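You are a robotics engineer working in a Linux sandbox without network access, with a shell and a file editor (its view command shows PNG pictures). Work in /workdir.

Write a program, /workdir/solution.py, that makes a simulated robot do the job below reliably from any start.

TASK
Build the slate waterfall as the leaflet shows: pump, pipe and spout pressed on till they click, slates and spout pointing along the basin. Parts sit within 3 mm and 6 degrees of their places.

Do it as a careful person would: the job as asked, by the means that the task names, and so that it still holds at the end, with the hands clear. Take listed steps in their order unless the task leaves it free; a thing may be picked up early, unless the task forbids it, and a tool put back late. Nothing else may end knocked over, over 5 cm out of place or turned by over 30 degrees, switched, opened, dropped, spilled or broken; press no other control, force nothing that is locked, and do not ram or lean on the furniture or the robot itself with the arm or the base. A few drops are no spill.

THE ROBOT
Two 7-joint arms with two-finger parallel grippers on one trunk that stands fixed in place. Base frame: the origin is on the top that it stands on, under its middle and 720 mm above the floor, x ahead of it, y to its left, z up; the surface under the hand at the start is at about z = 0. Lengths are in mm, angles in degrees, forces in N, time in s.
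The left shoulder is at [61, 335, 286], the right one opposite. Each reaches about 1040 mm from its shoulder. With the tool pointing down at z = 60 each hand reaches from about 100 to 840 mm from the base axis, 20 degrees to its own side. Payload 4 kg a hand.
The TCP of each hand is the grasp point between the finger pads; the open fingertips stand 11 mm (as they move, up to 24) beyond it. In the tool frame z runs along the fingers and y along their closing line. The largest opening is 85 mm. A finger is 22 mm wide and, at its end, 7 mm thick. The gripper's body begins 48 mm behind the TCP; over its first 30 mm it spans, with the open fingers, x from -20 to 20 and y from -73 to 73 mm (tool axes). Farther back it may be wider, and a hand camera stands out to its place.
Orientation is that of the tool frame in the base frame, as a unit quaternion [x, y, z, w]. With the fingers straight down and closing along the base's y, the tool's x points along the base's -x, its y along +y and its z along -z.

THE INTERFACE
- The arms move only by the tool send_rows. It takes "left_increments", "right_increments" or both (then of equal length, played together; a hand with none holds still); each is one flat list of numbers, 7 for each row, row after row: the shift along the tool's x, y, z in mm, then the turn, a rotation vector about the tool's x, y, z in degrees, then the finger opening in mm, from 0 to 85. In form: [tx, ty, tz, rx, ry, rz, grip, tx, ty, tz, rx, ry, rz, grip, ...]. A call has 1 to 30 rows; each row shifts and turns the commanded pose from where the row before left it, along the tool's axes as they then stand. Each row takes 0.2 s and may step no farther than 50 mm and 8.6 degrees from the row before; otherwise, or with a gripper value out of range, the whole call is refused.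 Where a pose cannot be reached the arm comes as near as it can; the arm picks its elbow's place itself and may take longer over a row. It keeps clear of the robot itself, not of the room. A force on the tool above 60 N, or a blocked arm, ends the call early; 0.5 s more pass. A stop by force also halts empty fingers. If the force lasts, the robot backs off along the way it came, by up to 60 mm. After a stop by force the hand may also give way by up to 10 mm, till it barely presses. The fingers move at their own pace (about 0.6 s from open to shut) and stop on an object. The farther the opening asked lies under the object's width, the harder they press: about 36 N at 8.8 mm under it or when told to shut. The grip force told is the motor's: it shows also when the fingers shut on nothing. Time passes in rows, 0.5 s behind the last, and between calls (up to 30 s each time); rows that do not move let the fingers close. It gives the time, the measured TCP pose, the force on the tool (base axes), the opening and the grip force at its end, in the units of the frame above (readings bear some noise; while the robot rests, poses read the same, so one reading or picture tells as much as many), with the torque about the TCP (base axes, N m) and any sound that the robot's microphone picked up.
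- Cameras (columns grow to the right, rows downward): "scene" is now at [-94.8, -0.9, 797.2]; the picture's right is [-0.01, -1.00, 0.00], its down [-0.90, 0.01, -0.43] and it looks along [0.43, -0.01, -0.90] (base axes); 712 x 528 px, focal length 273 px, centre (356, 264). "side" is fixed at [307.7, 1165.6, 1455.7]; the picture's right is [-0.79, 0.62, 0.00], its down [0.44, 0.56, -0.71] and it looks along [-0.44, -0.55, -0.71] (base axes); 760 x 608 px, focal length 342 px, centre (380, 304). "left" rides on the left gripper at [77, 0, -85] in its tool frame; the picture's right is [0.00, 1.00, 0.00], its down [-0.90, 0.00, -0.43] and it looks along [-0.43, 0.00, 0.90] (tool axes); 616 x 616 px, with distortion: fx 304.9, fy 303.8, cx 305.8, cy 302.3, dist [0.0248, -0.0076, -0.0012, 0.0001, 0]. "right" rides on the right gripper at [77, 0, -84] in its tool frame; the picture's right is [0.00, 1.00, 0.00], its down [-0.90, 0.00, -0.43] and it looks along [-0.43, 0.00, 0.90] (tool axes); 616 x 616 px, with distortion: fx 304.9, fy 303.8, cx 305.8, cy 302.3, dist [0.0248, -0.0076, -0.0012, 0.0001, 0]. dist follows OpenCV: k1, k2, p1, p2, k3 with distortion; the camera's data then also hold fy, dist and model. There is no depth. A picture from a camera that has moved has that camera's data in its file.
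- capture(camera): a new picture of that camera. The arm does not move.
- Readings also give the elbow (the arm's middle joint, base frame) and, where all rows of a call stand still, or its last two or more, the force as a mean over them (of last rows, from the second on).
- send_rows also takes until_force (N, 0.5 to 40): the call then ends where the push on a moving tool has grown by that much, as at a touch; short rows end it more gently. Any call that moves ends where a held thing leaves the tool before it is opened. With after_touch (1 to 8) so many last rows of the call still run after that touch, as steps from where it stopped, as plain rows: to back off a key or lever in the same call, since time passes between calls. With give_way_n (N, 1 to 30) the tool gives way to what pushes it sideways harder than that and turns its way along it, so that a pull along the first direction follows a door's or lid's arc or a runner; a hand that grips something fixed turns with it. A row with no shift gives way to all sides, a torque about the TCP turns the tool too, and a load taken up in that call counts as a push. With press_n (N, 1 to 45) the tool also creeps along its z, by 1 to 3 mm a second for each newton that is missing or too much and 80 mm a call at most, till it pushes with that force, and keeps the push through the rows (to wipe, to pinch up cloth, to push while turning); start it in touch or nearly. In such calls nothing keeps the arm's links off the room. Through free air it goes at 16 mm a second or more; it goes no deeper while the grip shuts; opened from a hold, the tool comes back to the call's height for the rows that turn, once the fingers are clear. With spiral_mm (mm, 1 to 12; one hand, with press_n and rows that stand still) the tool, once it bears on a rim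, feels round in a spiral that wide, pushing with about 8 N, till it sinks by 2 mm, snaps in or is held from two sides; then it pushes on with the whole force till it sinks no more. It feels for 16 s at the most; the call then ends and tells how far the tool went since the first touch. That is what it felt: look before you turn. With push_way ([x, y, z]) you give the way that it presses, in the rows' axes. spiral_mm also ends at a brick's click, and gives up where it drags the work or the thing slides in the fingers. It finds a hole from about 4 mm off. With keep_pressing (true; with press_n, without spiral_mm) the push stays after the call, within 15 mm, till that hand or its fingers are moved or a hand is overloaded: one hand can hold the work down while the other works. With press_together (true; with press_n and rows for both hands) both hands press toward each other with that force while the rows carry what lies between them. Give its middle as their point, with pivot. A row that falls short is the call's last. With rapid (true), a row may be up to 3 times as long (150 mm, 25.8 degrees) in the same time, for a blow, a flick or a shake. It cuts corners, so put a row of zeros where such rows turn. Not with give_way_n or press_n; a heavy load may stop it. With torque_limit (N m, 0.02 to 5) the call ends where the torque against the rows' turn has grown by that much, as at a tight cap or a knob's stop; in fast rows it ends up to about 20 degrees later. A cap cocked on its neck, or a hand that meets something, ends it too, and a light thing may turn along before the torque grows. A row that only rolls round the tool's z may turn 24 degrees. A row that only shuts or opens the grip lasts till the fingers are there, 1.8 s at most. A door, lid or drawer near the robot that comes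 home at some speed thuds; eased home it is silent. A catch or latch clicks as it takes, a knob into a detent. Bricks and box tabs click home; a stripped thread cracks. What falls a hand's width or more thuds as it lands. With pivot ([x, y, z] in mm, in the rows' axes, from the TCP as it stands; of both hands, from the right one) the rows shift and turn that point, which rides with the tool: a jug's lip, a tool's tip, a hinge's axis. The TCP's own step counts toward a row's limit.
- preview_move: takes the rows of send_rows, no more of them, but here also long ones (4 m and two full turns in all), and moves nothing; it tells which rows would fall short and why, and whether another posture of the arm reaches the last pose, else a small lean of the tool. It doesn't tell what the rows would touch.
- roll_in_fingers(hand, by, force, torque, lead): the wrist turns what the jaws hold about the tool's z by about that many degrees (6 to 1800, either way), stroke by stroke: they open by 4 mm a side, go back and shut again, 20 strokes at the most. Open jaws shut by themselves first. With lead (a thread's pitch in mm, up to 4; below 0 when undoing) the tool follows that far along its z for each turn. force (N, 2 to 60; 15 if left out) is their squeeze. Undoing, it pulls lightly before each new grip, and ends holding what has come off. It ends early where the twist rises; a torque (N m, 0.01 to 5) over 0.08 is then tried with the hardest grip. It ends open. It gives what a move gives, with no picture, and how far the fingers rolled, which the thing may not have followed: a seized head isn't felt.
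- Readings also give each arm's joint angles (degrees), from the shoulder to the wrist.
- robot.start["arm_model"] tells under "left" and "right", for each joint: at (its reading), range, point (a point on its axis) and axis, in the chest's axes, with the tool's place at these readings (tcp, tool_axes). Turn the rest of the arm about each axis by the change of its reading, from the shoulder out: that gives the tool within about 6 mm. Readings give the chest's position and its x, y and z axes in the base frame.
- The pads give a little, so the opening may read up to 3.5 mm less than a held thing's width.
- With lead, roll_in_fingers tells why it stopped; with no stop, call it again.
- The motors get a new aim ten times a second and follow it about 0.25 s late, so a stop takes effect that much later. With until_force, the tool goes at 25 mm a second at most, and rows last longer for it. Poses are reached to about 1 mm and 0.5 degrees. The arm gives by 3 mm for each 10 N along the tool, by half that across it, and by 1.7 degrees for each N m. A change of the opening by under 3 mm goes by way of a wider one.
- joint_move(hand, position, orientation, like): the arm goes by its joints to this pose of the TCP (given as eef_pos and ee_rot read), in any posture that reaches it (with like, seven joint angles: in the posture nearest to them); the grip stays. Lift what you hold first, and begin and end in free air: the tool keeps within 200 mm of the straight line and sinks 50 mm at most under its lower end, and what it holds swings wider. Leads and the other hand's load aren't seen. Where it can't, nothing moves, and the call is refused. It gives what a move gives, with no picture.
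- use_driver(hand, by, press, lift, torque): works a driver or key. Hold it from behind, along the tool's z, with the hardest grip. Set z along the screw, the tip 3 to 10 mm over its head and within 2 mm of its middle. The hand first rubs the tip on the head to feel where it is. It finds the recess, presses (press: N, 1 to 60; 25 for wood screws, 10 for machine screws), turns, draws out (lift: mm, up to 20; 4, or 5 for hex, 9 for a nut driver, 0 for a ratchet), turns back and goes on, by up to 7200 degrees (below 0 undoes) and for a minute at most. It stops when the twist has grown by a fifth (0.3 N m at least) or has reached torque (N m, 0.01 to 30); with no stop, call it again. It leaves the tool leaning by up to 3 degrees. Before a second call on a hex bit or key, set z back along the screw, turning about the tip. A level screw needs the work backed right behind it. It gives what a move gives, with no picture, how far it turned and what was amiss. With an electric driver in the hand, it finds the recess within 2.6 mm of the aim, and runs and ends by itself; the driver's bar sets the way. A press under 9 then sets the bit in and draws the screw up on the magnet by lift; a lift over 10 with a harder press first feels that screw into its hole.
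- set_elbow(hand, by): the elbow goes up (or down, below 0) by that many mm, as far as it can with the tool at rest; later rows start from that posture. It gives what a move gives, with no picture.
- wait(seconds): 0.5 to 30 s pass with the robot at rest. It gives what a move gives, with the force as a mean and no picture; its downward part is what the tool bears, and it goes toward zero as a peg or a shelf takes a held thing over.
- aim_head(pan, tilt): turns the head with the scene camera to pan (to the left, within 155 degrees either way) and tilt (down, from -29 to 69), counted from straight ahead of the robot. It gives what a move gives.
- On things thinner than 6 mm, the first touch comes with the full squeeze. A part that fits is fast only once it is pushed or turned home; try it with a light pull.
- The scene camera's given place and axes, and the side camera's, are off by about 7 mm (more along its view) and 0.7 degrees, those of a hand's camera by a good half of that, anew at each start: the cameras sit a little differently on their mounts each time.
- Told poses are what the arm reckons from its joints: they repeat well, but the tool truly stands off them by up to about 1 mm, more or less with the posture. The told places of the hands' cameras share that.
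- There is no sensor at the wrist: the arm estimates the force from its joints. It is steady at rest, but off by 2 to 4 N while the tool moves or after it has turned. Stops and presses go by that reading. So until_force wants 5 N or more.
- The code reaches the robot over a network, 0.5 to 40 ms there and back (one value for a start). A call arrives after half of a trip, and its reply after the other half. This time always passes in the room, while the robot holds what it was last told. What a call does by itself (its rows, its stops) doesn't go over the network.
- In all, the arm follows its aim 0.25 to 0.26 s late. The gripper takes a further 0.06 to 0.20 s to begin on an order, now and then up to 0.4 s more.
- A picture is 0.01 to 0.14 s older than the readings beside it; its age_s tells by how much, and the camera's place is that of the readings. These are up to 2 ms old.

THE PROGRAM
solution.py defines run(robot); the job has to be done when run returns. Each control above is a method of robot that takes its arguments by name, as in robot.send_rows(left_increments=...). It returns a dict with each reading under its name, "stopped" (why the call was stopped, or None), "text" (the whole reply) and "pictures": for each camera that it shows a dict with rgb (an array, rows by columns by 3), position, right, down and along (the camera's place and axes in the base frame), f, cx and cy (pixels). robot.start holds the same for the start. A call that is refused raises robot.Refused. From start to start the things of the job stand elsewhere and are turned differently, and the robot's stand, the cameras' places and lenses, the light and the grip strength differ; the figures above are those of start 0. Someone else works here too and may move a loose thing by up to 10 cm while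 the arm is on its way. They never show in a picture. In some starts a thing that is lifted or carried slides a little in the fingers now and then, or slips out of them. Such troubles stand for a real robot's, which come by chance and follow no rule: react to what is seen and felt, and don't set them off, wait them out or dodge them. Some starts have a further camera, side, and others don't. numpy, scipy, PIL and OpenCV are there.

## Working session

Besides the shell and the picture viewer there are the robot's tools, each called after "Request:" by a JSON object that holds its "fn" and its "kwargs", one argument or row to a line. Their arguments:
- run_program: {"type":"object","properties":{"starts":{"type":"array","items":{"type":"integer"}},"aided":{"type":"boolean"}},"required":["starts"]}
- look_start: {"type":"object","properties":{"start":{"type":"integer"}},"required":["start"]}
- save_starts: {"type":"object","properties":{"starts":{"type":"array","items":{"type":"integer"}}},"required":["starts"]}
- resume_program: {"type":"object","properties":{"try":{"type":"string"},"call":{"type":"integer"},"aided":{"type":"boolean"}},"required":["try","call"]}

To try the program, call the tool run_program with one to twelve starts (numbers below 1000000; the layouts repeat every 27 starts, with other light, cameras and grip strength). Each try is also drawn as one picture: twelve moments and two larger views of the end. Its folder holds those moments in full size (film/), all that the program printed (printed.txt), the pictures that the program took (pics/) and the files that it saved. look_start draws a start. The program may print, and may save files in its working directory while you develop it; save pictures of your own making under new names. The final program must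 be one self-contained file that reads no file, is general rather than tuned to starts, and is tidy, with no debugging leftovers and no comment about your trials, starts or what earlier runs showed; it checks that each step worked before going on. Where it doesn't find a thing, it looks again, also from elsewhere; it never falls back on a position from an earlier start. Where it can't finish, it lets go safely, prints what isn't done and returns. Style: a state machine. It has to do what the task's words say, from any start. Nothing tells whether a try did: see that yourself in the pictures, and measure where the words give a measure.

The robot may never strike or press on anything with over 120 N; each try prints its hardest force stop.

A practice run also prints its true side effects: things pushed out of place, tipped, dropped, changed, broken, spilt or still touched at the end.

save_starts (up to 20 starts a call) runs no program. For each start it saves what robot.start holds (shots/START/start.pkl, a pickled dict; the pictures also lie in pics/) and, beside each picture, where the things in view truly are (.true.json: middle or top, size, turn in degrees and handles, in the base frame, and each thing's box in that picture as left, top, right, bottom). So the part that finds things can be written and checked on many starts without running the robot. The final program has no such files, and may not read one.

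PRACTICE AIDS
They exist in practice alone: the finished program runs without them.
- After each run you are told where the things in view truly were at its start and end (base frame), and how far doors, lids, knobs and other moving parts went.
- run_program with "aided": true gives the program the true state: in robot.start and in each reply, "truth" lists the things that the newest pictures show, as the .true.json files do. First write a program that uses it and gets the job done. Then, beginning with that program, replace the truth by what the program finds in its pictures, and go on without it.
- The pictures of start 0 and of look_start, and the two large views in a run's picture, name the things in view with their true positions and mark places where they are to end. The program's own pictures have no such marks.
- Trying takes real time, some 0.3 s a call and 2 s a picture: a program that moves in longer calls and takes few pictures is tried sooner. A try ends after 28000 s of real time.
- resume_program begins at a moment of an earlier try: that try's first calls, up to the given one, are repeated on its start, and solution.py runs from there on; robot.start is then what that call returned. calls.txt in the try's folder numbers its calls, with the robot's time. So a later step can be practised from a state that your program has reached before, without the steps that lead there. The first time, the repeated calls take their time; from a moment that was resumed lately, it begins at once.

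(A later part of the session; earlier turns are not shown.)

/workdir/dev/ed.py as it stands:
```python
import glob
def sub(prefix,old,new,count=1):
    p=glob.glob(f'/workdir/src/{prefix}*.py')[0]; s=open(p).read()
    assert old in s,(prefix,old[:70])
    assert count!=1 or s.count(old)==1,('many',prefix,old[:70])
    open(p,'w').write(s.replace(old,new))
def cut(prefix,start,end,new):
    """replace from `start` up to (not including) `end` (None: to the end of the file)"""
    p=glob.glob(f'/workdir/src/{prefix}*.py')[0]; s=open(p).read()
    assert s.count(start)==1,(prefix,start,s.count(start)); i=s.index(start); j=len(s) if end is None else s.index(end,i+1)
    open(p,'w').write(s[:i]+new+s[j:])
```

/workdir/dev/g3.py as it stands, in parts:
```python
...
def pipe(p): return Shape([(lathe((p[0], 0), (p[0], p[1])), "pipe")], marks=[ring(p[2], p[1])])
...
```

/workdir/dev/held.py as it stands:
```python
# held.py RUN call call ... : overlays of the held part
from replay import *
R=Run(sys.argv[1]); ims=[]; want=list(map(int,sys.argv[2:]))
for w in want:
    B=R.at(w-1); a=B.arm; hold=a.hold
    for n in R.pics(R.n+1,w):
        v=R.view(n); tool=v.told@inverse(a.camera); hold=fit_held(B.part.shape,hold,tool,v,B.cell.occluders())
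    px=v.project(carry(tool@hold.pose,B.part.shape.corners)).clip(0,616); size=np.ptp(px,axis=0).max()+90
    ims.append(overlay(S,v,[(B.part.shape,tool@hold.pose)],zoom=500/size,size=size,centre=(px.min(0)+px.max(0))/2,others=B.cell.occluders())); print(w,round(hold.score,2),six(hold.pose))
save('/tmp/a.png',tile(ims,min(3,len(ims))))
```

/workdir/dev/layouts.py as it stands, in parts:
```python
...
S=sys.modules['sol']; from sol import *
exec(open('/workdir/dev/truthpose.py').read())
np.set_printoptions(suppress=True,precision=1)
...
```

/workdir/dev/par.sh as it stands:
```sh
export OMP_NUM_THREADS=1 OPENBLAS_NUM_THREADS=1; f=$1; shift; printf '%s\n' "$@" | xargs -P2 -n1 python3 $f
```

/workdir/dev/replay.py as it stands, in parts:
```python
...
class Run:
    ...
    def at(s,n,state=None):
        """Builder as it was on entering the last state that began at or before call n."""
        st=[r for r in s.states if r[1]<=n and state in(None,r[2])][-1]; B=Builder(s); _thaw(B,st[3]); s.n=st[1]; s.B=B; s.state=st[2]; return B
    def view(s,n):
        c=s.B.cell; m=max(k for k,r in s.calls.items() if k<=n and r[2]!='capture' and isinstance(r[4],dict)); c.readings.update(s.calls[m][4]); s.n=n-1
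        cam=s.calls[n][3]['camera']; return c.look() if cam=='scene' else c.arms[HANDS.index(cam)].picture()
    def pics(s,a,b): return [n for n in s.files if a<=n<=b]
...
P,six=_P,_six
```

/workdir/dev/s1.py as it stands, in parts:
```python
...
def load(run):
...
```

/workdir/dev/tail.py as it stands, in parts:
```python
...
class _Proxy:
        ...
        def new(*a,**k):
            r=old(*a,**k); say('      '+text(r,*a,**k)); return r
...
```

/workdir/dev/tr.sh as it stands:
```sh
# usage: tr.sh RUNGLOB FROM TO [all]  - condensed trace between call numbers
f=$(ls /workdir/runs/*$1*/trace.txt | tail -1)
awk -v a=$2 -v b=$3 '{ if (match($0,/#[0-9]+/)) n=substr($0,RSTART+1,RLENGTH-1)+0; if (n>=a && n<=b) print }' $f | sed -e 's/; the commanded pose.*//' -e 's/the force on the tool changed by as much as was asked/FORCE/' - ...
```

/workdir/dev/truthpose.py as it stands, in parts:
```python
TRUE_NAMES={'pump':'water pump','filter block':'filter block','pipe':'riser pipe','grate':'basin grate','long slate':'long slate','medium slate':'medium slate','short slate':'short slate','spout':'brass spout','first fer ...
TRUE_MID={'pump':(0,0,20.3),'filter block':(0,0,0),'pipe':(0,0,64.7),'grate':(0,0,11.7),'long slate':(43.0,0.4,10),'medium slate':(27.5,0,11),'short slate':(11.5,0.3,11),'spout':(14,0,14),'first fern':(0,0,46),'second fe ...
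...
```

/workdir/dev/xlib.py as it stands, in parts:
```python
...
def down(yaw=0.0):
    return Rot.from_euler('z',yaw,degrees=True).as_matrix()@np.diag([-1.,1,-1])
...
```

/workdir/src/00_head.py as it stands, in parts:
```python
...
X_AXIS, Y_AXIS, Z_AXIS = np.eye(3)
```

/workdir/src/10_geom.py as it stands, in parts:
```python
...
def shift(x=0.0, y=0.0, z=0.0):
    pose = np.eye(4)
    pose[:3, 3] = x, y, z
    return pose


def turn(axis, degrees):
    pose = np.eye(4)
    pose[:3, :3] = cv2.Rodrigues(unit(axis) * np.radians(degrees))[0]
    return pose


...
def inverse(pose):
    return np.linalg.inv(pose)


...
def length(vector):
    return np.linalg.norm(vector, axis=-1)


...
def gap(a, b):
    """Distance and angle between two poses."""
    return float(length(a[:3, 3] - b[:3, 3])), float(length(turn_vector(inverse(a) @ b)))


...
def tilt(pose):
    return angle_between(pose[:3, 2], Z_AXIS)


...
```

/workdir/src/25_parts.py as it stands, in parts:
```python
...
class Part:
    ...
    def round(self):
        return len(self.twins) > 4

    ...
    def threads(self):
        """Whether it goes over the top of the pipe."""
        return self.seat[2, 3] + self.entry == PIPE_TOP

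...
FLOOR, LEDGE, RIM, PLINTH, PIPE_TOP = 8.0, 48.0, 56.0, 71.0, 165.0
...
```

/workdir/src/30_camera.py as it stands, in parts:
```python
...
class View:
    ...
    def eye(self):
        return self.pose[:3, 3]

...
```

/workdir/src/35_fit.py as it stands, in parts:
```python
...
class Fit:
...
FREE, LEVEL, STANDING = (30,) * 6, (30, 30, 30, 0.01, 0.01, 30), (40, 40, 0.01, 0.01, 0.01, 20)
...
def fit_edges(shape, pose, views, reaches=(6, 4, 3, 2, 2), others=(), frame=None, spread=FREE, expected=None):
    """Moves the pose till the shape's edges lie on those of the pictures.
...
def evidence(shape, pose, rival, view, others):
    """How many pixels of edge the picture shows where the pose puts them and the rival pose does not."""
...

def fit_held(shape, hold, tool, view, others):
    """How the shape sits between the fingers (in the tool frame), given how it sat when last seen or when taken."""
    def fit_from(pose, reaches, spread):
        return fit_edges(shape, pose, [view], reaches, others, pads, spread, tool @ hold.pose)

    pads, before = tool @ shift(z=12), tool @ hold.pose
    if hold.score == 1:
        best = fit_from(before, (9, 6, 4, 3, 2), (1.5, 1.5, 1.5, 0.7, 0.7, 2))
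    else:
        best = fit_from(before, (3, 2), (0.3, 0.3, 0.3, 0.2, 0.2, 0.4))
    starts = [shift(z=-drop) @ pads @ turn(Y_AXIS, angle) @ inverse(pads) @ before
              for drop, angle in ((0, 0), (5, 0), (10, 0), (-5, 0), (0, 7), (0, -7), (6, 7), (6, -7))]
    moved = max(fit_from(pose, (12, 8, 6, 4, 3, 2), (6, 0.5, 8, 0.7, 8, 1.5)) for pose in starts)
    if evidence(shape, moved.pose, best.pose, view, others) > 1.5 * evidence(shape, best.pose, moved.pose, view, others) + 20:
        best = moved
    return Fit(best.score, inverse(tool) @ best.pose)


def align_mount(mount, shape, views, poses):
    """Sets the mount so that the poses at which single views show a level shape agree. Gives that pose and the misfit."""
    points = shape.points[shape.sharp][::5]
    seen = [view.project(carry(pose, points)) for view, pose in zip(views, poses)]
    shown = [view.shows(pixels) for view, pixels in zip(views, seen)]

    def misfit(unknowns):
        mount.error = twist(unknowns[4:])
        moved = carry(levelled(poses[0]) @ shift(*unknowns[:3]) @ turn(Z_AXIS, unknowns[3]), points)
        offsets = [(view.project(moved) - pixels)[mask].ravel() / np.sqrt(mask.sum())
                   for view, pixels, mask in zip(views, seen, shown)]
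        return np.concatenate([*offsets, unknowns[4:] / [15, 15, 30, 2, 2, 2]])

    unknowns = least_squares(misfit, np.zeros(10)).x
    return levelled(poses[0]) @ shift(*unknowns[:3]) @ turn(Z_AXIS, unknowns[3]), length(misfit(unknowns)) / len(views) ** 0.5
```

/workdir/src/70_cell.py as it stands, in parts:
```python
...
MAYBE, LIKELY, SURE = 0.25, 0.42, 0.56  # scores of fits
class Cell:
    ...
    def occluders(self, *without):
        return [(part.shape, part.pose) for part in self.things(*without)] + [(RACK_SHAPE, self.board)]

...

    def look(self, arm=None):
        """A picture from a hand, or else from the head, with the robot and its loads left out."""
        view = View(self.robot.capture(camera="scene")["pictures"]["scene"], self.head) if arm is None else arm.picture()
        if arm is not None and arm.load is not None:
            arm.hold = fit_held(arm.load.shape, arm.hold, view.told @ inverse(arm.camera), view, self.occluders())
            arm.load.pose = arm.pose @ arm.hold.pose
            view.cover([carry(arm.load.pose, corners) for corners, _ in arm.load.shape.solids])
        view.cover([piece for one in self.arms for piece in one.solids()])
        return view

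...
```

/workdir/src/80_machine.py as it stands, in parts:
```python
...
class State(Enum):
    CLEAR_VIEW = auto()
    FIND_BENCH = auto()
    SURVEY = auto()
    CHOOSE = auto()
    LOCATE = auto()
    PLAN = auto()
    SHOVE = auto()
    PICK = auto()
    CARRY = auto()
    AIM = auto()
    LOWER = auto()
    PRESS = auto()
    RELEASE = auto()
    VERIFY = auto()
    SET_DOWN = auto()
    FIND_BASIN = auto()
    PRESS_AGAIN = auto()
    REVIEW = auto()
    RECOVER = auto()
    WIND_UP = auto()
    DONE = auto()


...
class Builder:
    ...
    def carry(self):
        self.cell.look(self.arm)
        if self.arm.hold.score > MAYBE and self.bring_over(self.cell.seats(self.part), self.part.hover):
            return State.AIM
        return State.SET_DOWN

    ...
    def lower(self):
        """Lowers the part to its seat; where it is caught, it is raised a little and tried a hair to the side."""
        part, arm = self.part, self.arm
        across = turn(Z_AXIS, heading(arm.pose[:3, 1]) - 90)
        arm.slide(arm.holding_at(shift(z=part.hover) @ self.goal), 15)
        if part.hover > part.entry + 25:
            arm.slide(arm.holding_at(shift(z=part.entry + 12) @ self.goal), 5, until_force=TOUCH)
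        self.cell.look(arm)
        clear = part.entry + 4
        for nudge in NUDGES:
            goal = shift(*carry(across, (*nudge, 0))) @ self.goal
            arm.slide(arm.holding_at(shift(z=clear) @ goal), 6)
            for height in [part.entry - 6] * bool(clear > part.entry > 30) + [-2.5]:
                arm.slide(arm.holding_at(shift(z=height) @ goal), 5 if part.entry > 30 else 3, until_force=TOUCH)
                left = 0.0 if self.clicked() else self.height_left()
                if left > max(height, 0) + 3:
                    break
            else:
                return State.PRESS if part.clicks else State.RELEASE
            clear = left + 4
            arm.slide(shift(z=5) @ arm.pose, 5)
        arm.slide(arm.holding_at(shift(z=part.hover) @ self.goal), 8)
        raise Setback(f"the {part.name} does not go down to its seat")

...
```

```bash
cd /workdir/dev; bash tr.sh 014_start64 0 20 all; cat > d2.py <<'E'
from replay import *
R=Run('014_start64')
for n,r in R.calls.items():
    if isinstance(r[4],dict) and 'left_joint angles' in r[4]: print(n,r[2],r[4]['left_joint angles'],r[4]['left_elbow'])
E
python3 d2.py
```

```text
CLEAR_VIEW basin #0 t=0
#1 s l  -> [398.6,335.5,181.0] F[-0.1,0.1,-0.4] w85.0  
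#2 s r  -> [351.0,-550.7,280.7] F[2.3,0.4,-0.2] w85.0  
#3 s l  -> [298.7,335.3,181.1] F[1.2,0.3,2.1] w85.0  
#4 set_e l  -> [298.8,335.0,181.1] F[0.7,-0.6,0.5] w85.0  
#5 joint l  -> [276.4,334.2,220.1] F[2.9,-2.5,2.7] w85.0  
#6 joint r  -> [278.0,-335.2,219.7] F[3.1,3.3,0.9] w85.0  
FIND_BENCH basin #6 t=25
#7 pic 1 scene
SURVEY basin #7 t=25
!! stopped by harness
!! t=25 pics=1
1 send_rows [-49.8, 66.3, -107.7, 115.5, 61.3, 94.5, 109.3] [295.9, 631.1, 460.1]
2 send_rows [-49.7, 66.5, -107.6, 115.2, 61.2, 94.6, 109.5] [297.1, 631.1, 458.8]
3 send_rows [-56.5, 62.1, -116.5, 130.8, 52.5, 89.6, 99.0] [251.1, 645.9, 487.9]
4 set_elbow [-69.3, 9.5, -73.8, 130.5, 12.4, 47.5, 167.1] [73.1, 393.0, 702.1]
5 joint_move [-3.3, -6.1, -1.6, 129.8, -0.2, 56.2, 1.6] [14.9, 333.1, 703.8]
6 joint_move [-3.3, -6.1, -1.6, 129.8, -0.2, 56.2, 1.6] [14.9, 333.1, 703.8]
```

```bash
cd /workdir/dev; cat truthpose.py; bash tr.sh 012_start69 80 125 | head -60; bash tr.sh 012_start65 180 215 | head -60
```

```text
TRUE_NAMES={'pump':'water pump','filter block':'filter block','pipe':'riser pipe','grate':'basin grate','long slate':'long slate','medium slate':'medium slate','short slate':'short slate','spout':'brass spout','first fern':'potted button fern','second fern':'potted button fern','basin':'waterfall basin'}
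TRUE_MID={'pump':(0,0,20.3),'filter block':(0,0,0),'pipe':(0,0,64.7),'grate':(0,0,11.7),'long slate':(43.0,0.4,10),'medium slate':(27.5,0,11),'short slate':(11.5,0.3,11),'spout':(14,0,14),'first fern':(0,0,46),'second fern':(0,0,46),'basin':(0,0,28)}
def true_thing(truth,name):
    c=[t for t in truth if t['name']==TRUE_NAMES[name]]
    if not c: return None
    return c[-1] if name=='second fern' else c[0]
def true_pose(truth,name):
    t=true_thing(truth,name)
    return None if t is None else shift(*t['centre'])@turn(Z_AXIS,t['yaw'])@shift(*-np.array(TRUE_MID[name]))
#83 s r UF12 -> [216.7,431.1,44.8] F[-1.4,-0.1,-0.4] w52.2  
CARRY pump #85 t=242
AIM pump #87 t=246
  held 0.83 moved [-0.6,-0.0,2.6,0.0,-5.6,-0.1]
  basin True [348.0,110.8,10.8] yaw -89.7 tilt 0.0
  goal-seat [0.0,-0.0,-0.0,0.0,-0.0,0.0]
LOWER pump #92 t=250
#94 s r UF12 -> [365.4,159.6,76.3] F[0.0,1.0,-2.0] w34.0  
#97 s r UF12 -> [365.6,159.3,57.2] F[0.1,-4.0,5.6] w34.0  
  left 0.9
PRESS pump #98 t=257
#99 s r {'press_n': 25.0} -> [366.0,158.6,55.9] F[-4.2,-10.7,23.3] w34.0  
#100 s r {'press_n': 38.0} -> [366.1,158.6,55.0] F[-7.3,-16.5,35.7] w34.0  
!! PRESS: the pump does not click
RECOVER pump #101 t=262
CARRY pump #101 t=262
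AIM pump #103 t=264
  basin True [348.2,111.1,10.9] yaw -89.6 tilt 0.0
  goal-seat [0.0,0.0,0.0,0.0,0.0,0.0]
LOWER pump #108 t=268
#110 s r UF12 -> [365.7,159.6,76.5] F[-1.8,1.4,-0.5] w34.0  
#113 s r UF12 -> [366.0,159.6,56.2] F[-0.9,-2.4,2.9] w34.0  
  left -0.1
PRESS pump #114 t=275
#115 s r {'press_n': 25.0} -> [366.1,159.1,55.2] F[-5.7,-10.3,22.5] w34.0  
#116 s r {'press_n': 38.0} -> [366.2,159.0,54.7] F[-8.8,-16.4,38.0] w34.0  
!! PRESS: the pump does not click
RECOVER pump #117 t=280
CARRY pump #117 t=280
AIM pump #119 t=281
  basin True [348.3,111.3,10.8] yaw -89.7 tilt 0.0
  goal-seat [0.0,0.0,0.0,-0.0,0.0,0.0]
LOWER pump #124 t=285
  sighting pipe 0.80 [326.4,-75.3,10.1] yaw -31.5 tilt 0.0
PLAN pipe #181 t=460
  plan pipe right aside 0 cost 0.1 w 14 open 32.0 tool [1.3,0.0,107.6] yaw 180.0 tilt 170.0
PICK pipe #181 t=460
#186 s r UF12 -> [325.5,-76.1,116.5] F[-0.2,-1.0,-1.5] w32.4  
CARRY pipe #188 t=475
  held 0.38 moved [0.0,0.0,-0.0,-0.0,0.0,-0.0]
AIM pipe #191 t=479
  held 0.15 moved [-0.0,-0.0,-0.0,0.0,-0.0,0.0]
  held 0.16 moved [-0.0,-0.0,-0.0,0.0,0.0,0.0]
  held 0.11 moved [0.0,0.0,0.0,0.0,-0.0,0.0]
  basin True [347.6,110.0,10.1] yaw -89.7 tilt 0.0
  goal-seat [-0.2,-0.1,0.0,0.0,0.0,0.0]
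LOWER pipe #196 t=483
#198 s r UF12 -> [365.0,165.5,190.4] F[0.2,-0.7,0.5] w12.7 stopped in row 3: FORCE
  held 0.14 moved [0.0,0.0,0.0,-0.0,-0.0,-0.0]
#201 s r UF12 -> [365.9,166.5,157.3] F[-1.9,0.5,-2.0] w12.7 stopped in row 10: FORCE
  held 0.10 moved [-0.0,-0.0,-0.0,-0.0,0.0,-0.0]
  left 3.6
#205 s r UF12 -> [364.5,163.7,154.1] F[0.6,0.4,4.8] w12.7  
  held 0.32 moved [3.8,-0.0,5.2,-0.0,-3.4,-0.0]
  left -3.6
PRESS pipe #206 t=494
#207 s r {'press_n': 25.0} -> [366.1,167.4,149.5] F[3.6,1.7,17.0] w12.7  
#208 s r {'press_n': 38.0} -> [366.6,167.0,132.4] F[4.7,3.3,13.5] w12.7  
!! PRESS: the pipe does not click
RECOVER pipe #209 t=498
CARRY pipe #209 t=498
  held 0.30 moved [-0.0,0.0,-0.0,0.0,0.0,0.0]
AIM pipe #211 t=500
  held 0.33 moved [-0.0,0.0,-0.0,0.0,0.0,0.0]
  held 0.32 moved [-0.0,0.0,-0.0,0.0,0.0,0.0]
```

```bash
cd /workdir/dev; cat > hreg.py <<'E'
# hreg.py RUN : re-run the in-hand fits of a run and compare with the truth
from replay import *
exec(open('/workdir/dev/truthpose.py').read())
for name in sys.argv[1:]:
    R=Run(name); hold=None; out=[]; cnt=0; t0=time.time(); errs=[]; scores={}
    for k,st in enumerate(R.states):
        end=R.states[k+1][1] if k+1<len(R.states) else max(R.calls)
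        if st[2] not in('CARRY','SET_DOWN','AIM','LOWER','PRESS'): continue
        B=R.at(st[1],st[2]); a=B.arm
        if a.load is None: continue
        if a.hold.score==1: hold=a.hold; last=st[1]
        for n in R.pics(st[1]+1,end):
            v=R.view(n); tool=v.told@inverse(a.camera); old=hold
            touched=any(isinstance(R.calls[m][4],dict) and (R.calls[m][4].get('stopped') or 'press_n' in R.calls[m][3]) for m in range(last+1,n)); last=n
            hold=fit_held(a.load.shape,hold,tool,v,B.cell.occluders()); cnt+=1
            T=[t for t in R.calls[n][4].get('truth',[]) if t['name']==TRUE_NAMES[a.load.name] and 'centre' in t]
            pose=tool@hold.pose; c=carry(pose,TRUE_MID[a.load.name]); e=None
            if T:
                t=min(T,key=lambda t:length(c-t['centre'])); e=np.r_[c-t['centre'],min(abs(tilt(pose)-t.get('tilt',0)),abs(180-tilt(pose)-t.get('tilt',0)))]; errs.append(e)
            mv=hold.pose@inverse(old.pose); scores.setdefault(a.load.name.split()[-1],[]).append(hold.score)
            if max(gap(mv,np.eye(4)))>2 or hold.score<0.45 or (e is not None and (length(e[:3])>3 or e[3]>3)):
                out.append(f'  {name[-2:]} {st[2]} {a.load.name} #{n} {"T" if touched else ""} {hold.score:.2f} mv {six(mv)} err {None if e is None else e.round(1).tolist()}'.replace(', ',','))
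    print(name,cnt,f'{time.time()-t0:.0f}s rms',np.sqrt(np.mean(np.square(errs),axis=0)).round(2) if errs else '',' '.join(f'{k[:3]}{min(v):.2f}' for k,v in scores.items()));  print('\n'.join(out[:9])) if out else 0
E
time bash par.sh hreg.py 012_start69 012_start65 012_start57 012_start62 012_start63 012_start72 012_start76 011_start68 011_start54 011_start77 010_start66
```

```text
012_start65 43 41s rms [ 1.55  2.88 13.35  8.9 ] pum0.67 pip0.07 blo0.75 gra0.76
  65 CARRY pipe #189  0.38 mv [0.0,0.0,-0.0,-0.0,0.0,-0.0] err [-0.4,-0.1,25.5,0.1]
  65 AIM pipe #192  0.15 mv [-0.0,-0.0,-0.0,0.0,-0.0,0.0] err [1.4,3.4,25.0,4.9]
  65 AIM pipe #194  0.16 mv [-0.0,-0.0,-0.0,0.0,0.0,0.0] err [1.4,3.3,25.4,4.8]
  65 AIM pipe #196  0.11 mv [0.0,0.0,0.0,0.0,-0.0,0.0] err [2.2,3.1,24.6,4.8]
  65 LOWER pipe #199 T 0.14 mv [0.0,0.0,0.0,-0.0,-0.0,-0.0] err [2.8,4.0,24.5,6.9]
  65 LOWER pipe #202 T 0.10 mv [-0.0,-0.0,-0.0,-0.0,0.0,-0.0] err [1.8,4.1,0.4,9.7]
  65 LOWER pipe #206  0.32 mv [3.8,-0.0,5.2,-0.0,-3.4,-0.0] err [3.5,6.2,-4.3,7.9]
  65 CARRY pipe #210 T 0.30 mv [-0.0,0.0,-0.0,0.0,0.0,0.0] err [3.0,4.1,-24.3,17.8]
  65 AIM pipe #212  0.33 mv [-0.0,0.0,-0.0,0.0,0.0,0.0] err [3.3,5.6,-23.5,17.7]
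012_start69 70 66s rms [0.61 0.94 1.79 3.36] pip0.55 pum0.64 blo0.62 gra0.62 sla0.68 spo0.55
  69 AIM pump #92  0.83 mv [-0.6,-0.0,2.6,0.0,-5.6,-0.1] err [0.6,-0.0,-2.4,5.7]
  69 LOWER pump #95  0.82 mv [-0.0,0.0,0.0,-0.0,-0.0,-0.0] err [0.3,0.4,-3.0,6.0]
  69 LOWER pump #98  0.81 mv [-0.0,0.0,-0.0,-0.0,-0.0,-0.0] err [0.5,0.1,-3.1,5.8]
  69 CARRY pump #102 T 0.66 mv [-0.1,-0.0,-0.1,0.0,-0.0,-0.0] err [0.6,0.2,-3.8,6.8]
  69 AIM pump #104  0.68 mv [-0.1,-0.0,-0.1,0.0,-0.0,-0.0] err [0.5,0.1,-2.8,6.9]
  69 AIM pump #106  0.73 mv [-0.0,-0.0,-0.0,0.0,-0.0,-0.0] err [0.2,0.2,-2.8,6.8]
  69 AIM pump #108  0.75 mv [-0.0,-0.0,-0.0,0.0,-0.0,-0.0] err [-0.1,-0.3,-2.8,6.9]
  69 LOWER pump #111  0.73 mv [-0.0,0.0,-0.0,0.0,-0.0,-0.0] err [0.7,0.1,-3.7,6.9]
  69 LOWER pump #114  0.74 mv [-0.0,0.0,-0.0,0.0,-0.0,-0.0] err [-0.0,0.1,-3.0,6.8]
012_start57 66 60s rms [0.62 0.65 0.84 0.32] pum0.65 pip0.65 blo0.86 gra0.72 sla0.74 spo0.53 fer0.80
012_start62 65 59s rms [0.68 1.28 4.16 0.44] pip0.40 pum0.46 blo0.50 gra0.63 sla0.62 spo0.69 fer0.62
  62 SET_DOWN pipe #64  0.49 mv [0.0,-0.5,0.0,0.1,0.0,-0.1] err [-1.2,0.6,22.3,0.7]
  62 SET_DOWN pipe #66  0.53 mv [-0.0,-0.0,-0.0,0.0,0.0,-0.0] err [-1.3,1.0,22.8,1.0]
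  62 SET_DOWN pump #107  0.68 mv [1.1,0.0,2.8,-0.0,0.1,0.4] err [1.1,0.6,0.8,1.3]
  62 AIM pump #130  0.87 mv [-2.2,0.0,6.3,0.0,1.1,-0.0] err [0.3,0.2,-2.4,0.1]
  62 AIM pump #132  0.89 mv [-0.0,0.0,0.0,-0.0,-0.0,0.0] err [0.7,0.3,-3.2,0.1]
  62 AIM pipe #206  0.43 mv [0.0,-0.0,0.0,0.0,-0.0,-0.0] err [0.5,-0.9,-0.3,0.8]
  62 AIM pipe #208  0.44 mv [0.0,0.0,0.0,-0.0,-0.0,0.0] err [0.4,-0.6,0.4,0.8]
  62 AIM pipe #210  0.42 mv [0.0,-0.0,0.0,0.0,-0.0,-0.0] err [0.8,-0.9,0.5,0.9]
  62 LOWER pipe #213  0.40 mv [0.0,-0.0,0.0,0.0,-0.0,-0.0] err [0.1,-0.9,0.2,0.8]
012_start63 70 70s rms [ 1.09  0.88  0.93 14.8 ] pip0.56 pum0.54 blo0.73 gra0.71 sla0.54 spo0.76 fer0.73
  63 SET_DOWN pipe #74  0.62 mv [-0.3,0.7,-0.3,0.0,-0.0,-0.0] err [3.3,1.0,-0.7,0.4]
  63 SET_DOWN pipe #76  0.71 mv [-0.0,0.0,-0.0,-0.0,-0.0,0.0] err [3.6,-0.5,0.2,0.2]
  63 SET_DOWN filter block #151  0.76 mv [2.0,0.0,0.3,-0.0,-3.0,0.0] err [2.6,1.2,1.0,87.1]
  63 SET_DOWN filter block #154  0.75 mv [-0.0,0.0,-0.0,-0.0,0.0,0.0] err [1.6,-2.0,0.9,87.9]
  63 AIM grate #279  0.73 mv [-1.5,-0.0,3.6,0.1,0.3,0.2] err [-0.5,0.7,-1.1,0.5]
  63 AIM long slate #339  0.83 mv [-0.0,-0.0,0.0,-0.0,0.0,0.0] err [2.5,1.6,-1.6,0.2]
  63 LOWER long slate #343  0.82 mv [0.0,-0.0,0.0,0.0,0.0,-0.0] err [2.1,1.4,-1.8,0.3]
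  63 AIM medium slate #372  0.81 mv [-0.1,0.1,2.4,-0.0,0.3,0.9] err [0.1,1.2,-0.8,0.4]
  63 AIM first fern #489  0.85 mv [0.5,-0.0,2.6,0.1,0.5,-0.1] err [0.0,-0.7,-0.5,0.3]
012_start72 65 52s rms [0.58 0.86 0.77 0.29] pum0.53 blo0.57 pip0.59 gra0.65 sla0.69 spo0.68 fer0.71
012_start76 63 51s rms [1.08 0.67 0.59 0.2 ] pum0.69 blo0.69 pip0.40 gra0.77 sla0.71 spo0.62 fer0.72
  76 AIM pipe #111  0.40 mv [0.0,0.0,0.0,-0.0,0.0,-0.0] err [0.9,-0.6,0.5,0.3]
011_start68 65 50s rms [0.5  1.02 0.54 0.67] pum0.76 blo0.70 pip0.63 gra0.73 sla0.73 spo0.42 fer0.73
  68 AIM medium slate #267  0.84 mv [0.0,0.0,6.4,-0.1,-0.4,1.2] err [0.0,-0.4,-0.0,0.4]
  68 SET_DOWN spout #361  0.42 mv [-0.1,0.1,-0.1,-0.0,-0.0,0.0] err [-2.6,-4.3,-0.5,0.9]
  68 SET_DOWN spout #364  0.47 mv [0.0,0.0,0.0,-0.0,-0.0,0.0] err [-0.4,-4.7,-1.1,4.7]
  68 AIM second fern #456  0.91 mv [0.1,0.0,4.4,0.0,0.7,-0.0] err [-0.1,-0.1,-0.2,0.6]
011_start54 63 49s rms [0.68 0.92 0.95 0.64] pum0.68 blo0.71 pip0.60 gra0.76 sla0.71 spo0.70 fer0.69
011_start77 68 52s rms [0.68 1.13 1.43 0.38] pum0.71 blo0.86 pip0.52 gra0.69 sla0.73 spo0.70 fer0.71
010_start66 65 46s rms [0.77 0.48 0.45 0.38] pum0.76 blo0.80 pip0.73 gra0.80 sla0.75 spo0.67 fer0.68
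real	5m21.151s
user	9m46.245s
sys	0m13.609s
```

```bash
cd /workdir/dev; cat > e1.py <<'E'
from ed import *
cut('35','def fit_held(','def align_mount','''def fit_held(shape, hold, tool, view, others, pivoted=False):
    """How the shape sits between the fingers (in the tool frame), given how it sat when last seen or when taken.

    It may have slid up or down. A turn about the closing line is looked for only if one is likely, or nothing else fits.
    """
    def fit_from(pose, reaches, spread):
        return fit_edges(shape, pose, [view], reaches, others, pads, spread)

    def better(old, new):
        for_new, for_old = (evidence(shape, a.pose, b.pose, view, others) for a, b in ((new, old), (old, new)))
        return new if for_new > 1.5 * for_old + 20 and new.score > old.score else old

    pads = tool @ shift(z=12)
    if hold.score == 1:
        best = fit_from(tool @ hold.pose, (9, 6, 4, 3, 2), (1.5, 1.5, 1.5, 0.7, 0.7, 2))
    else:
        best = fit_from(tool @ hold.pose, (3, 2), (0.3, 0.3, 0.3, 0.2, 0.2, 0.4))
    slid = sorted(fit_from(shift(z=-drop) @ tool @ hold.pose, (), FREE) for drop in range(-24, 45, 2))[-3:]
    best = better(best, max(fit_from(fit.pose, (6, 4, 3, 2), (1.5, 0.7, 3, 0.5, 0.5, 1)) for fit in slid))
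    if pivoted or best.score < LIKELY:
        starts = [pads @ turn(Y_AXIS, angle) @ inverse(pads) @ shift(z=rise) @ best.pose
                  for angle in (-14, -7, 0, 7, 14) for rise in (0, 5)]
        best = better(best, max(fit_from(pose, (12, 8, 6, 4, 3, 2), (6, 0.5, 8, 1.5, 8, 1.5)) for pose in starts))
    return Fit(best.score, inverse(tool) @ best.pose)


''')
sub('25','''        """Whether it goes over the top of the pipe."""
        return self.seat[2, 3] + self.entry == PIPE_TOP''','''        """Whether it slides down the pipe."""
        return self.entry > 30''')
sub('70','''    def look(self, arm=None):''','''    def look(self, arm=None, pivoted=False):''')
sub('70','view, self.occluders())\n            arm.load.pose','view, self.occluders(), pivoted)\n            arm.load.pose')
sub('80','''        self.cell.look(self.arm)
        corners''','''        self.cell.look(self.arm, pivoted=self.part.threads)
        corners''')
sub('80','5 if part.entry > 30 else 3','5 if part.threads else 3')
sub('80','bool(clear > part.entry > 30)','bool(part.threads and clear > part.entry)')
E
python3 e1.py; sed -i 's/B.cell.occluders()); cnt+=1/B.cell.occluders(),st[2]=="LOWER" and a.load.threads and n!=R.pics(st[1]+1,end)[0]); cnt+=1/' hreg.py; grep -n "expected" ../src/*.py;  time bash par.sh hreg.py 012_start69 012_start65 012_start57 012_start62 012_start63 012_start72 012_start76 011_start68 011_start54 011_start77 010_start66
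```

```text
../src/35_fit.py:23:    score: float                # the share of the expected edges that the pictures show
../src/35_fit.py:71:def fit_edges(shape, pose, views, reaches=(6, 4, 3, 2, 2), others=(), frame=None, spread=FREE, expected=None):
../src/35_fit.py:74:    It is held to the expected pose (or the given one) by `spread`: mm along and degrees about the frame's axes.
../src/35_fit.py:77:    expected = pose if expected is None else expected
../src/35_fit.py:87:        drift = inverse(frame) @ pose @ inverse(expected) @ frame
012_start65 43 39s rms [ 0.58  1.31 13.2   7.03] pum0.67 pip0.14 blo0.75 gra0.76
  65 CARRY pipe #189  0.82 mv [-4.9,0.0,27.6,-0.1,-0.0,-0.0] err [-0.4,-0.2,-2.5,0.1]
  65 AIM pipe #192  0.19 mv [0.0,-0.0,0.0,0.0,-0.0,0.0] err [1.3,3.4,-3.1,4.9]
  65 AIM pipe #194  0.50 mv [4.4,-0.1,-2.3,-0.1,-5.7,-0.0] err [-0.3,0.6,0.5,0.6]
  65 LOWER pipe #199 T 0.29 mv [0.0,-0.0,0.0,0.0,-0.0,0.0] err [1.3,1.3,-0.4,1.4]
  65 LOWER pipe #202 T 0.40 mv [2.3,-0.0,-14.3,-0.0,0.0,-0.0] err [0.2,1.2,-10.0,4.5]
  65 LOWER pipe #206  0.28 mv [0.0,0.0,0.0,0.0,-0.0,0.0] err [0.8,1.5,-10.2,5.7]
  65 CARRY pipe #210 T 0.31 mv [-0.0,-0.0,-0.0,-0.0,0.0,-0.0] err [0.3,-0.6,-30.2,15.5]
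  65 AIM pipe #212  0.26 mv [-0.0,-0.0,-0.0,-0.0,0.0,-0.0] err [0.8,1.1,-29.7,15.4]
  65 AIM pipe #214  0.31 mv [-0.0,-0.0,-0.0,0.0,-0.0,0.0] err [-0.1,1.2,-29.8,15.4]
012_start69 70 57s rms [0.61 1.01 0.71 0.91] pip0.55 pum0.63 blo0.62 gra0.62 sla0.68 spo0.55
  69 SET_DOWN spout #453  0.55 mv [-0.7,0.2,-0.5,-0.0,-0.1,-0.1] err [3.6,-0.9,1.2,0.6]
  69 SET_DOWN spout #456  0.64 mv [-0.0,0.0,-0.0,-0.0,-0.0,-0.0] err [0.2,3.7,2.0,0.7]
012_start57 66 52s rms [0.62 0.65 0.84 0.32] pum0.65 pip0.65 blo0.86 gra0.72 sla0.74 spo0.53 fer0.80
012_start62 65 51s rms [0.68 1.41 4.12 0.6 ] pip0.40 pum0.46 blo0.50 gra0.63 sla0.61 spo0.69 fer0.62
  62 SET_DOWN pipe #64  0.49 mv [0.0,-0.5,0.0,0.1,0.0,-0.1] err [-1.2,0.6,22.3,0.7]
  62 SET_DOWN pipe #66  0.53 mv [-0.0,-0.0,-0.0,0.0,0.0,-0.0] err [-1.3,1.0,22.8,1.0]
  62 SET_DOWN pump #107  0.65 mv [1.3,0.1,2.3,-0.0,-0.0,0.2] err [1.1,0.1,1.0,1.4]
  62 AIM pump #130  0.69 mv [-0.9,-0.1,5.2,0.0,-0.0,0.0] err [0.3,1.3,-1.3,0.7]
  62 AIM pipe #206  0.43 mv [0.0,-0.0,0.0,0.0,-0.0,-0.0] err [0.5,-0.9,-0.3,0.8]
  62 AIM pipe #208  0.44 mv [0.0,0.0,0.0,-0.0,-0.0,0.0] err [0.4,-0.6,0.4,0.8]
  62 AIM pipe #210  0.42 mv [0.0,-0.0,0.0,0.0,-0.0,-0.0] err [0.8,-0.9,0.5,0.9]
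  62 LOWER pipe #213  0.40 mv [0.0,-0.0,0.0,0.0,-0.0,-0.0] err [0.1,-0.9,0.2,0.8]
  62 AIM grate #246  0.69 mv [0.0,-0.0,0.0,-0.0,-0.0,0.0] err [0.9,2.2,-2.1,0.0]
012_start63 70 47s rms [ 1.07  0.85  0.95 14.64] pip0.56 pum0.54 blo0.47 gra0.71 sla0.54 spo0.76 fer0.76
  63 SET_DOWN pipe #74  0.62 mv [-0.3,0.7,-0.3,0.0,-0.0,-0.0] err [3.3,1.0,-0.7,0.4]
  63 SET_DOWN pipe #76  0.71 mv [-0.0,0.0,-0.0,-0.0,-0.0,0.0] err [3.6,-0.5,0.2,0.2]
  63 SET_DOWN filter block #151  0.47 mv [0.3,0.5,0.6,-0.0,-0.0,0.2] err [2.4,0.5,0.6,87.9]
  63 SET_DOWN filter block #154  0.55 mv [-0.0,0.0,0.0,-0.0,-0.0,0.0] err [0.9,-1.9,0.4,85.1]
  63 AIM grate #279  0.73 mv [-1.4,-0.0,3.6,0.0,0.0,0.2] err [-0.5,0.7,-1.0,0.6]
  63 AIM long slate #339  0.83 mv [-0.0,-0.0,0.0,-0.0,0.0,0.0] err [2.5,1.6,-1.6,0.2]
  63 LOWER long slate #343  0.82 mv [0.0,-0.0,0.0,0.0,0.0,-0.0] err [2.1,1.4,-1.8,0.3]
  63 AIM medium slate #372  0.80 mv [-0.2,0.1,2.6,-0.0,0.0,0.8] err [0.1,1.1,-0.9,0.2]
  63 AIM first fern #489  0.84 mv [0.4,-0.0,3.1,0.0,0.0,-0.0] err [0.3,-0.8,-0.9,0.8]
012_start72 65 41s rms [0.58 0.86 0.77 0.29] pum0.53 blo0.57 pip0.59 gra0.65 sla0.69 spo0.68 fer0.71
012_start76 63 38s rms [1.08 0.67 0.59 0.2 ] pum0.69 blo0.69 pip0.40 gra0.77 sla0.71 spo0.62 fer0.72
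  76 AIM pipe #111  0.40 mv [0.0,0.0,0.0,-0.0,0.0,-0.0] err [0.9,-0.6,0.5,0.3]
011_start68 65 40s rms [0.51 1.02 0.55 0.68] pum0.76 blo0.70 pip0.63 gra0.73 sla0.73 spo0.42 fer0.73
  68 AIM medium slate #267  0.83 mv [-0.0,0.0,6.3,-0.0,-0.1,1.0] err [0.0,-0.4,0.1,0.1]
  68 SET_DOWN spout #361  0.42 mv [-0.1,0.1,-0.1,-0.0,-0.0,0.0] err [-2.6,-4.3,-0.5,0.9]
  68 SET_DOWN spout #364  0.47 mv [0.0,0.0,0.0,-0.0,-0.0,0.0] err [-0.4,-4.7,-1.1,4.7]
  68 AIM second fern #456  0.89 mv [-0.2,0.0,5.1,-0.0,0.0,-0.0] err [-0.5,0.0,-1.0,0.1]
011_start54 63 39s rms [0.68 0.92 0.95 0.64] pum0.68 blo0.71 pip0.60 gra0.76 sla0.71 spo0.70 fer0.69
011_start77 68 41s rms [0.68 1.13 1.43 0.38] pum0.71 blo0.86 pip0.52 gra0.69 sla0.73 spo0.70 fer0.71
010_start66 65 38s rms [0.77 0.48 0.45 0.38] pum0.76 blo0.80 pip0.73 gra0.80 sla0.75 spo0.67 fer0.68
real	4m15.827s
user	7m53.192s
sys	0m12.147s
```

```bash
cd /workdir/dev; python3 held.py 012_start62 64 130 206 244 246 248; bash tr.sh 012_start62 236 262
```

```text
64 0.49 [17.2, -0.6, 105.5, -0.2, -170.0, -0.1]
130 0.69 [-0.6, -0.0, 40.5, -0.1, 180.0, 0.0]
206 0.43 [17.4, -0.1, 105.8, 0.3, -169.9, 0.2]
244 0.68 [-10.5, -17.9, 31.1, -0.1, 159.6, -0.3]
246 0.69 [-10.5, -17.9, 31.1, -0.1, 159.6, -0.3]
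248 0.74 [-13.1, -17.8, 38.0, -0.0, 159.8, -0.2]
#236 s r UF12 -> [420.3,346.3,38.6] F[-1.4,-2.1,1.3] w51.5  
CARRY grate #238 t=509
  held 0.67 moved [0.5,0.0,0.9,-0.2,-0.4,0.0]
AIM grate #241 t=514
  basin True [346.8,110.2,10.3] yaw -89.8 tilt 0.0
  goal-seat [-0.4,0.1,-0.1,-0.0,0.0,0.0]
LOWER grate #246 t=519
  held 0.75 moved [-2.9,0.1,6.6,0.1,0.5,0.0]
#250 s r UF12 -> [365.2,109.9,208.2] F[0.4,-0.7,-2.4] w34.1  
  left 110.3
#252 s r UF12 -> [364.4,110.4,95.8] F[-1.2,2.7,-0.8] w34.1  
  left -2.1
RELEASE grate #253 t=530
VERIFY grate #255 t=533
  basin True [347.6,111.1,8.9] yaw -89.8 tilt 0.0
  in place grate True [-0.3,-0.6,0.3,1.0,0.6,-0.0]
CHOOSE grate #259 t=539
LOCATE long slate #259 t=539
```

View /tmp/a.png

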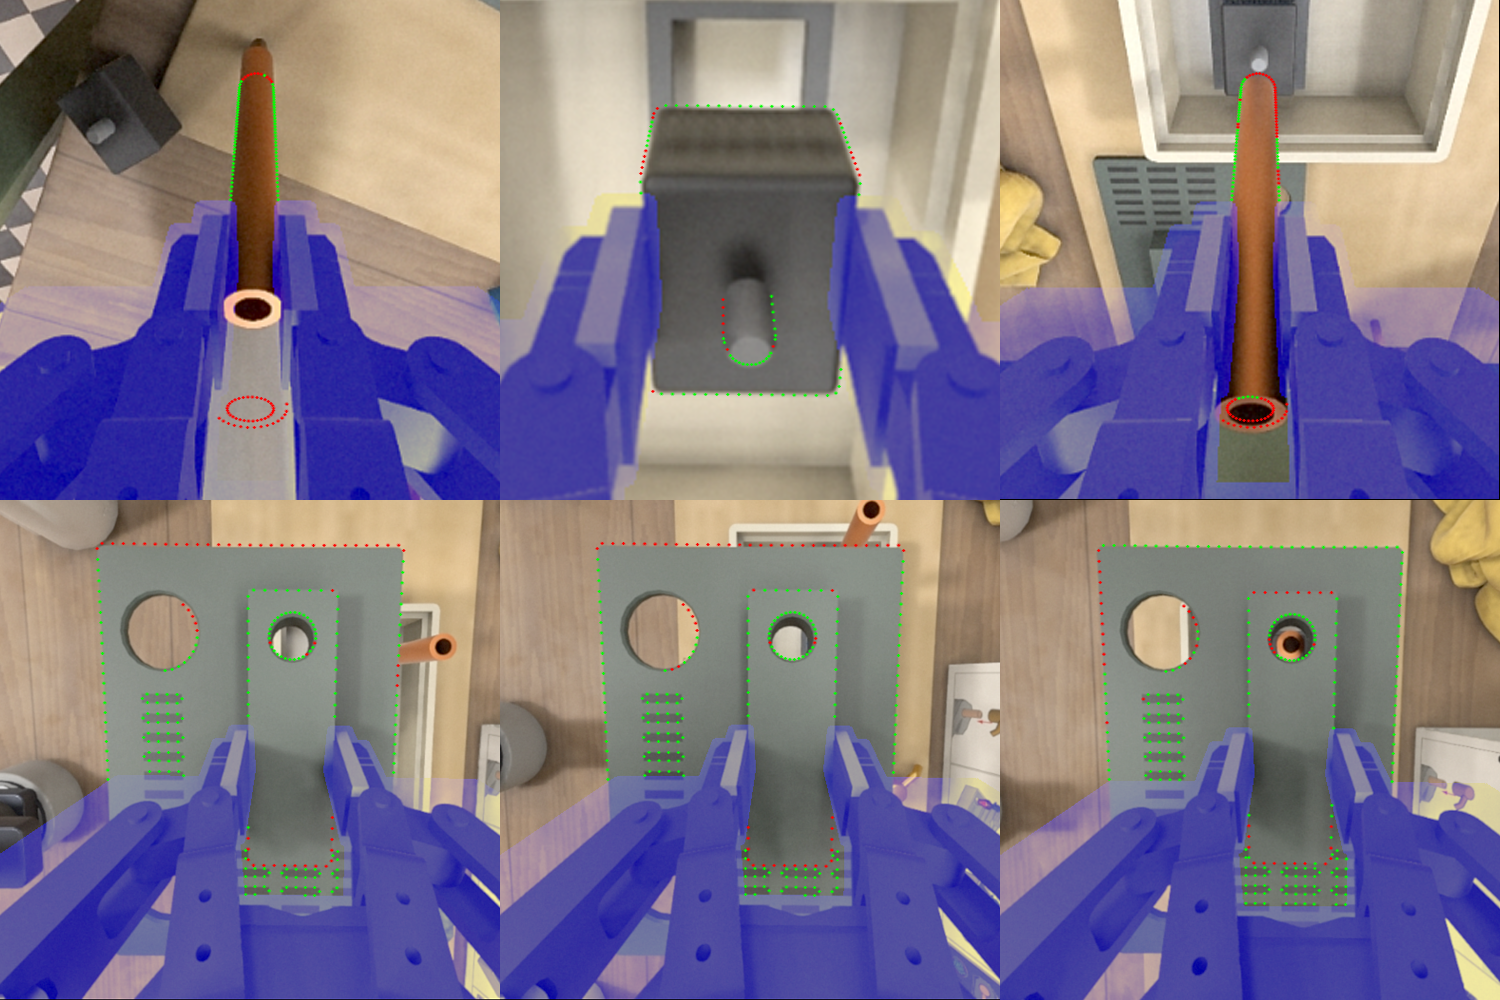

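```bash
cd /workdir/dev; cat > d2.py <<'E'
from replay import *
R=Run(sys.argv[1])
for w in map(int,sys.argv[2:]):
    B=R.at(w-1); a=B.arm; hold=a.hold; sh=a.load.shape; oc=B.cell.occluders()
    v=R.view(w); tool=v.told@inverse(a.camera); pads=tool@shift(z=12)
    sc=[fit_edges(sh,shift(z=-d)@tool@hold.pose,[v],(),oc) for d in range(-24,45,2)]
    print(w,np.array([f.score for f in sc]))
    for f in sorted(sc)[-3:]:
        g=fit_edges(sh,f.pose,[v],(6,4,3,2),oc,pads,(1.5,.7,3,.5,.5,1)); print(round(g.score,2),six(inverse(tool)@g.pose@inverse(hold.pose)),evidence(sh,g.pose,tool@hold.pose,v,oc),evidence(sh,tool@hold.pose,g.pose,v,oc))
E
python3 d2.py 012_start62 64 66 206 213; python3 d2.py 012_start76 111
```

```text
64 [0.63 0.61 0.61 0.6  0.59 0.58 0.47 0.39 0.34 0.33 0.34 0.35 0.35 0.35 0.35 0.37 0.37 0.37 0.37 0.38 0.4  0.4  0.41 0.46 0.44 0.45 0.46 0.46 0.47 0.5  0.47 0.45 0.44
 0.42 0.42]
0.78 [-3.8, -0.3, -21.7, 0.1, 0.0, -0.1] 14.331063856097844 13.867346789022088
0.77 [-3.4, -0.3, -19.7, 0.1, 0.0, -0.1] 11.52245016184699 12.645079346030796
0.78 [-4.1, -0.3, -23.6, 0.1, 0.0, -0.1] 15.500761962627175 13.867346789022088
66 [0.39 0.4  0.41 0.41 0.42 0.43 0.36 0.32 0.29 0.29 0.31 0.32 0.31 0.31 0.32 0.33 0.32 0.33 0.34 0.35 0.38 0.37 0.39 0.52 0.44 0.46 0.51 0.49 0.5  0.5  0.5  0.49 0.46
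 0.47 0.48]
0.74 [6.3, -0.5, 35.2, 0.2, 0.0, -0.1] 33.68756210983428 19.041881702551187
0.77 [4.8, -0.5, 27.6, 0.2, -0.0, -0.1] 45.79678670174198 19.041881702551187
0.9 [4.0, -0.4, 22.1, 0.2, 0.0, -0.1] 86.97616858661831 19.041881702551187
206 [0.54 0.52 0.51 0.52 0.5  0.5  0.42 0.34 0.32 0.35 0.37 0.39 0.42 0.41 0.43 0.48 0.46 0.45 0.45 0.46 0.47 0.47 0.46 0.45 0.44 0.43 0.42 0.43 0.44 0.44 0.43 0.47 0.46
 0.45 0.46]
0.53 [-3.9, -0.0, -21.6, 0.0, -0.0, -0.0] 6.391336132502028 31.642724942607664
0.5 [-3.2, -0.0, -17.7, 0.0, -0.0, -0.0] 6.218421998119195 31.642724942607664
0.54 [-4.3, -0.0, -23.6, 0.0, -0.0, -0.0] 7.638443877870151 31.642724942607664
213 [0.48 0.48 0.48 0.47 0.46 0.48 0.39 0.33 0.3  0.33 0.34 0.37 0.39 0.36 0.41 0.46 0.43 0.42 0.42 0.44 0.42 0.43 0.43 0.43 0.46 0.45 0.47 0.48 0.49 0.45 0.46 0.49 0.46
 0.45 0.45]
0.49 [5.2, -0.0, 29.4, 0.0, -0.0, -0.0] 32.675114237965516 31.374852070067394
0.48 [5.6, -0.0, 31.5, 0.0, -0.0, -0.0] 31.401081513495342 31.374852070067394
0.5 [6.7, -0.0, 37.4, 0.0, -0.0, -0.0] 34.33698018054756 31.374852070067394
111 [0.15 0.11 0.11 0.11 0.14 0.14 0.13 0.19 0.23 0.17 0.15 0.25 0.4  0.24 0.19 0.21 0.28 0.28 0.22 0.27 0.23 0.21 0.17 0.16 0.18 0.18 0.18 0.13 0.13 0.15 0.16 0.18 0.2
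 0.18 0.14]
0.33 [-7.5, -0.0, 6.9, -0.0, 0.0, -0.0] 27.082050186183057 37.83255294912526
0.29 [-6.2, -0.0, 5.0, -0.0, 0.0, -0.0] 25.64346370272395 37.83255294912526
0.4 [0.0, 0.0, 0.1, -0.0, 0.0, -0.0] 0.0 0.0
```

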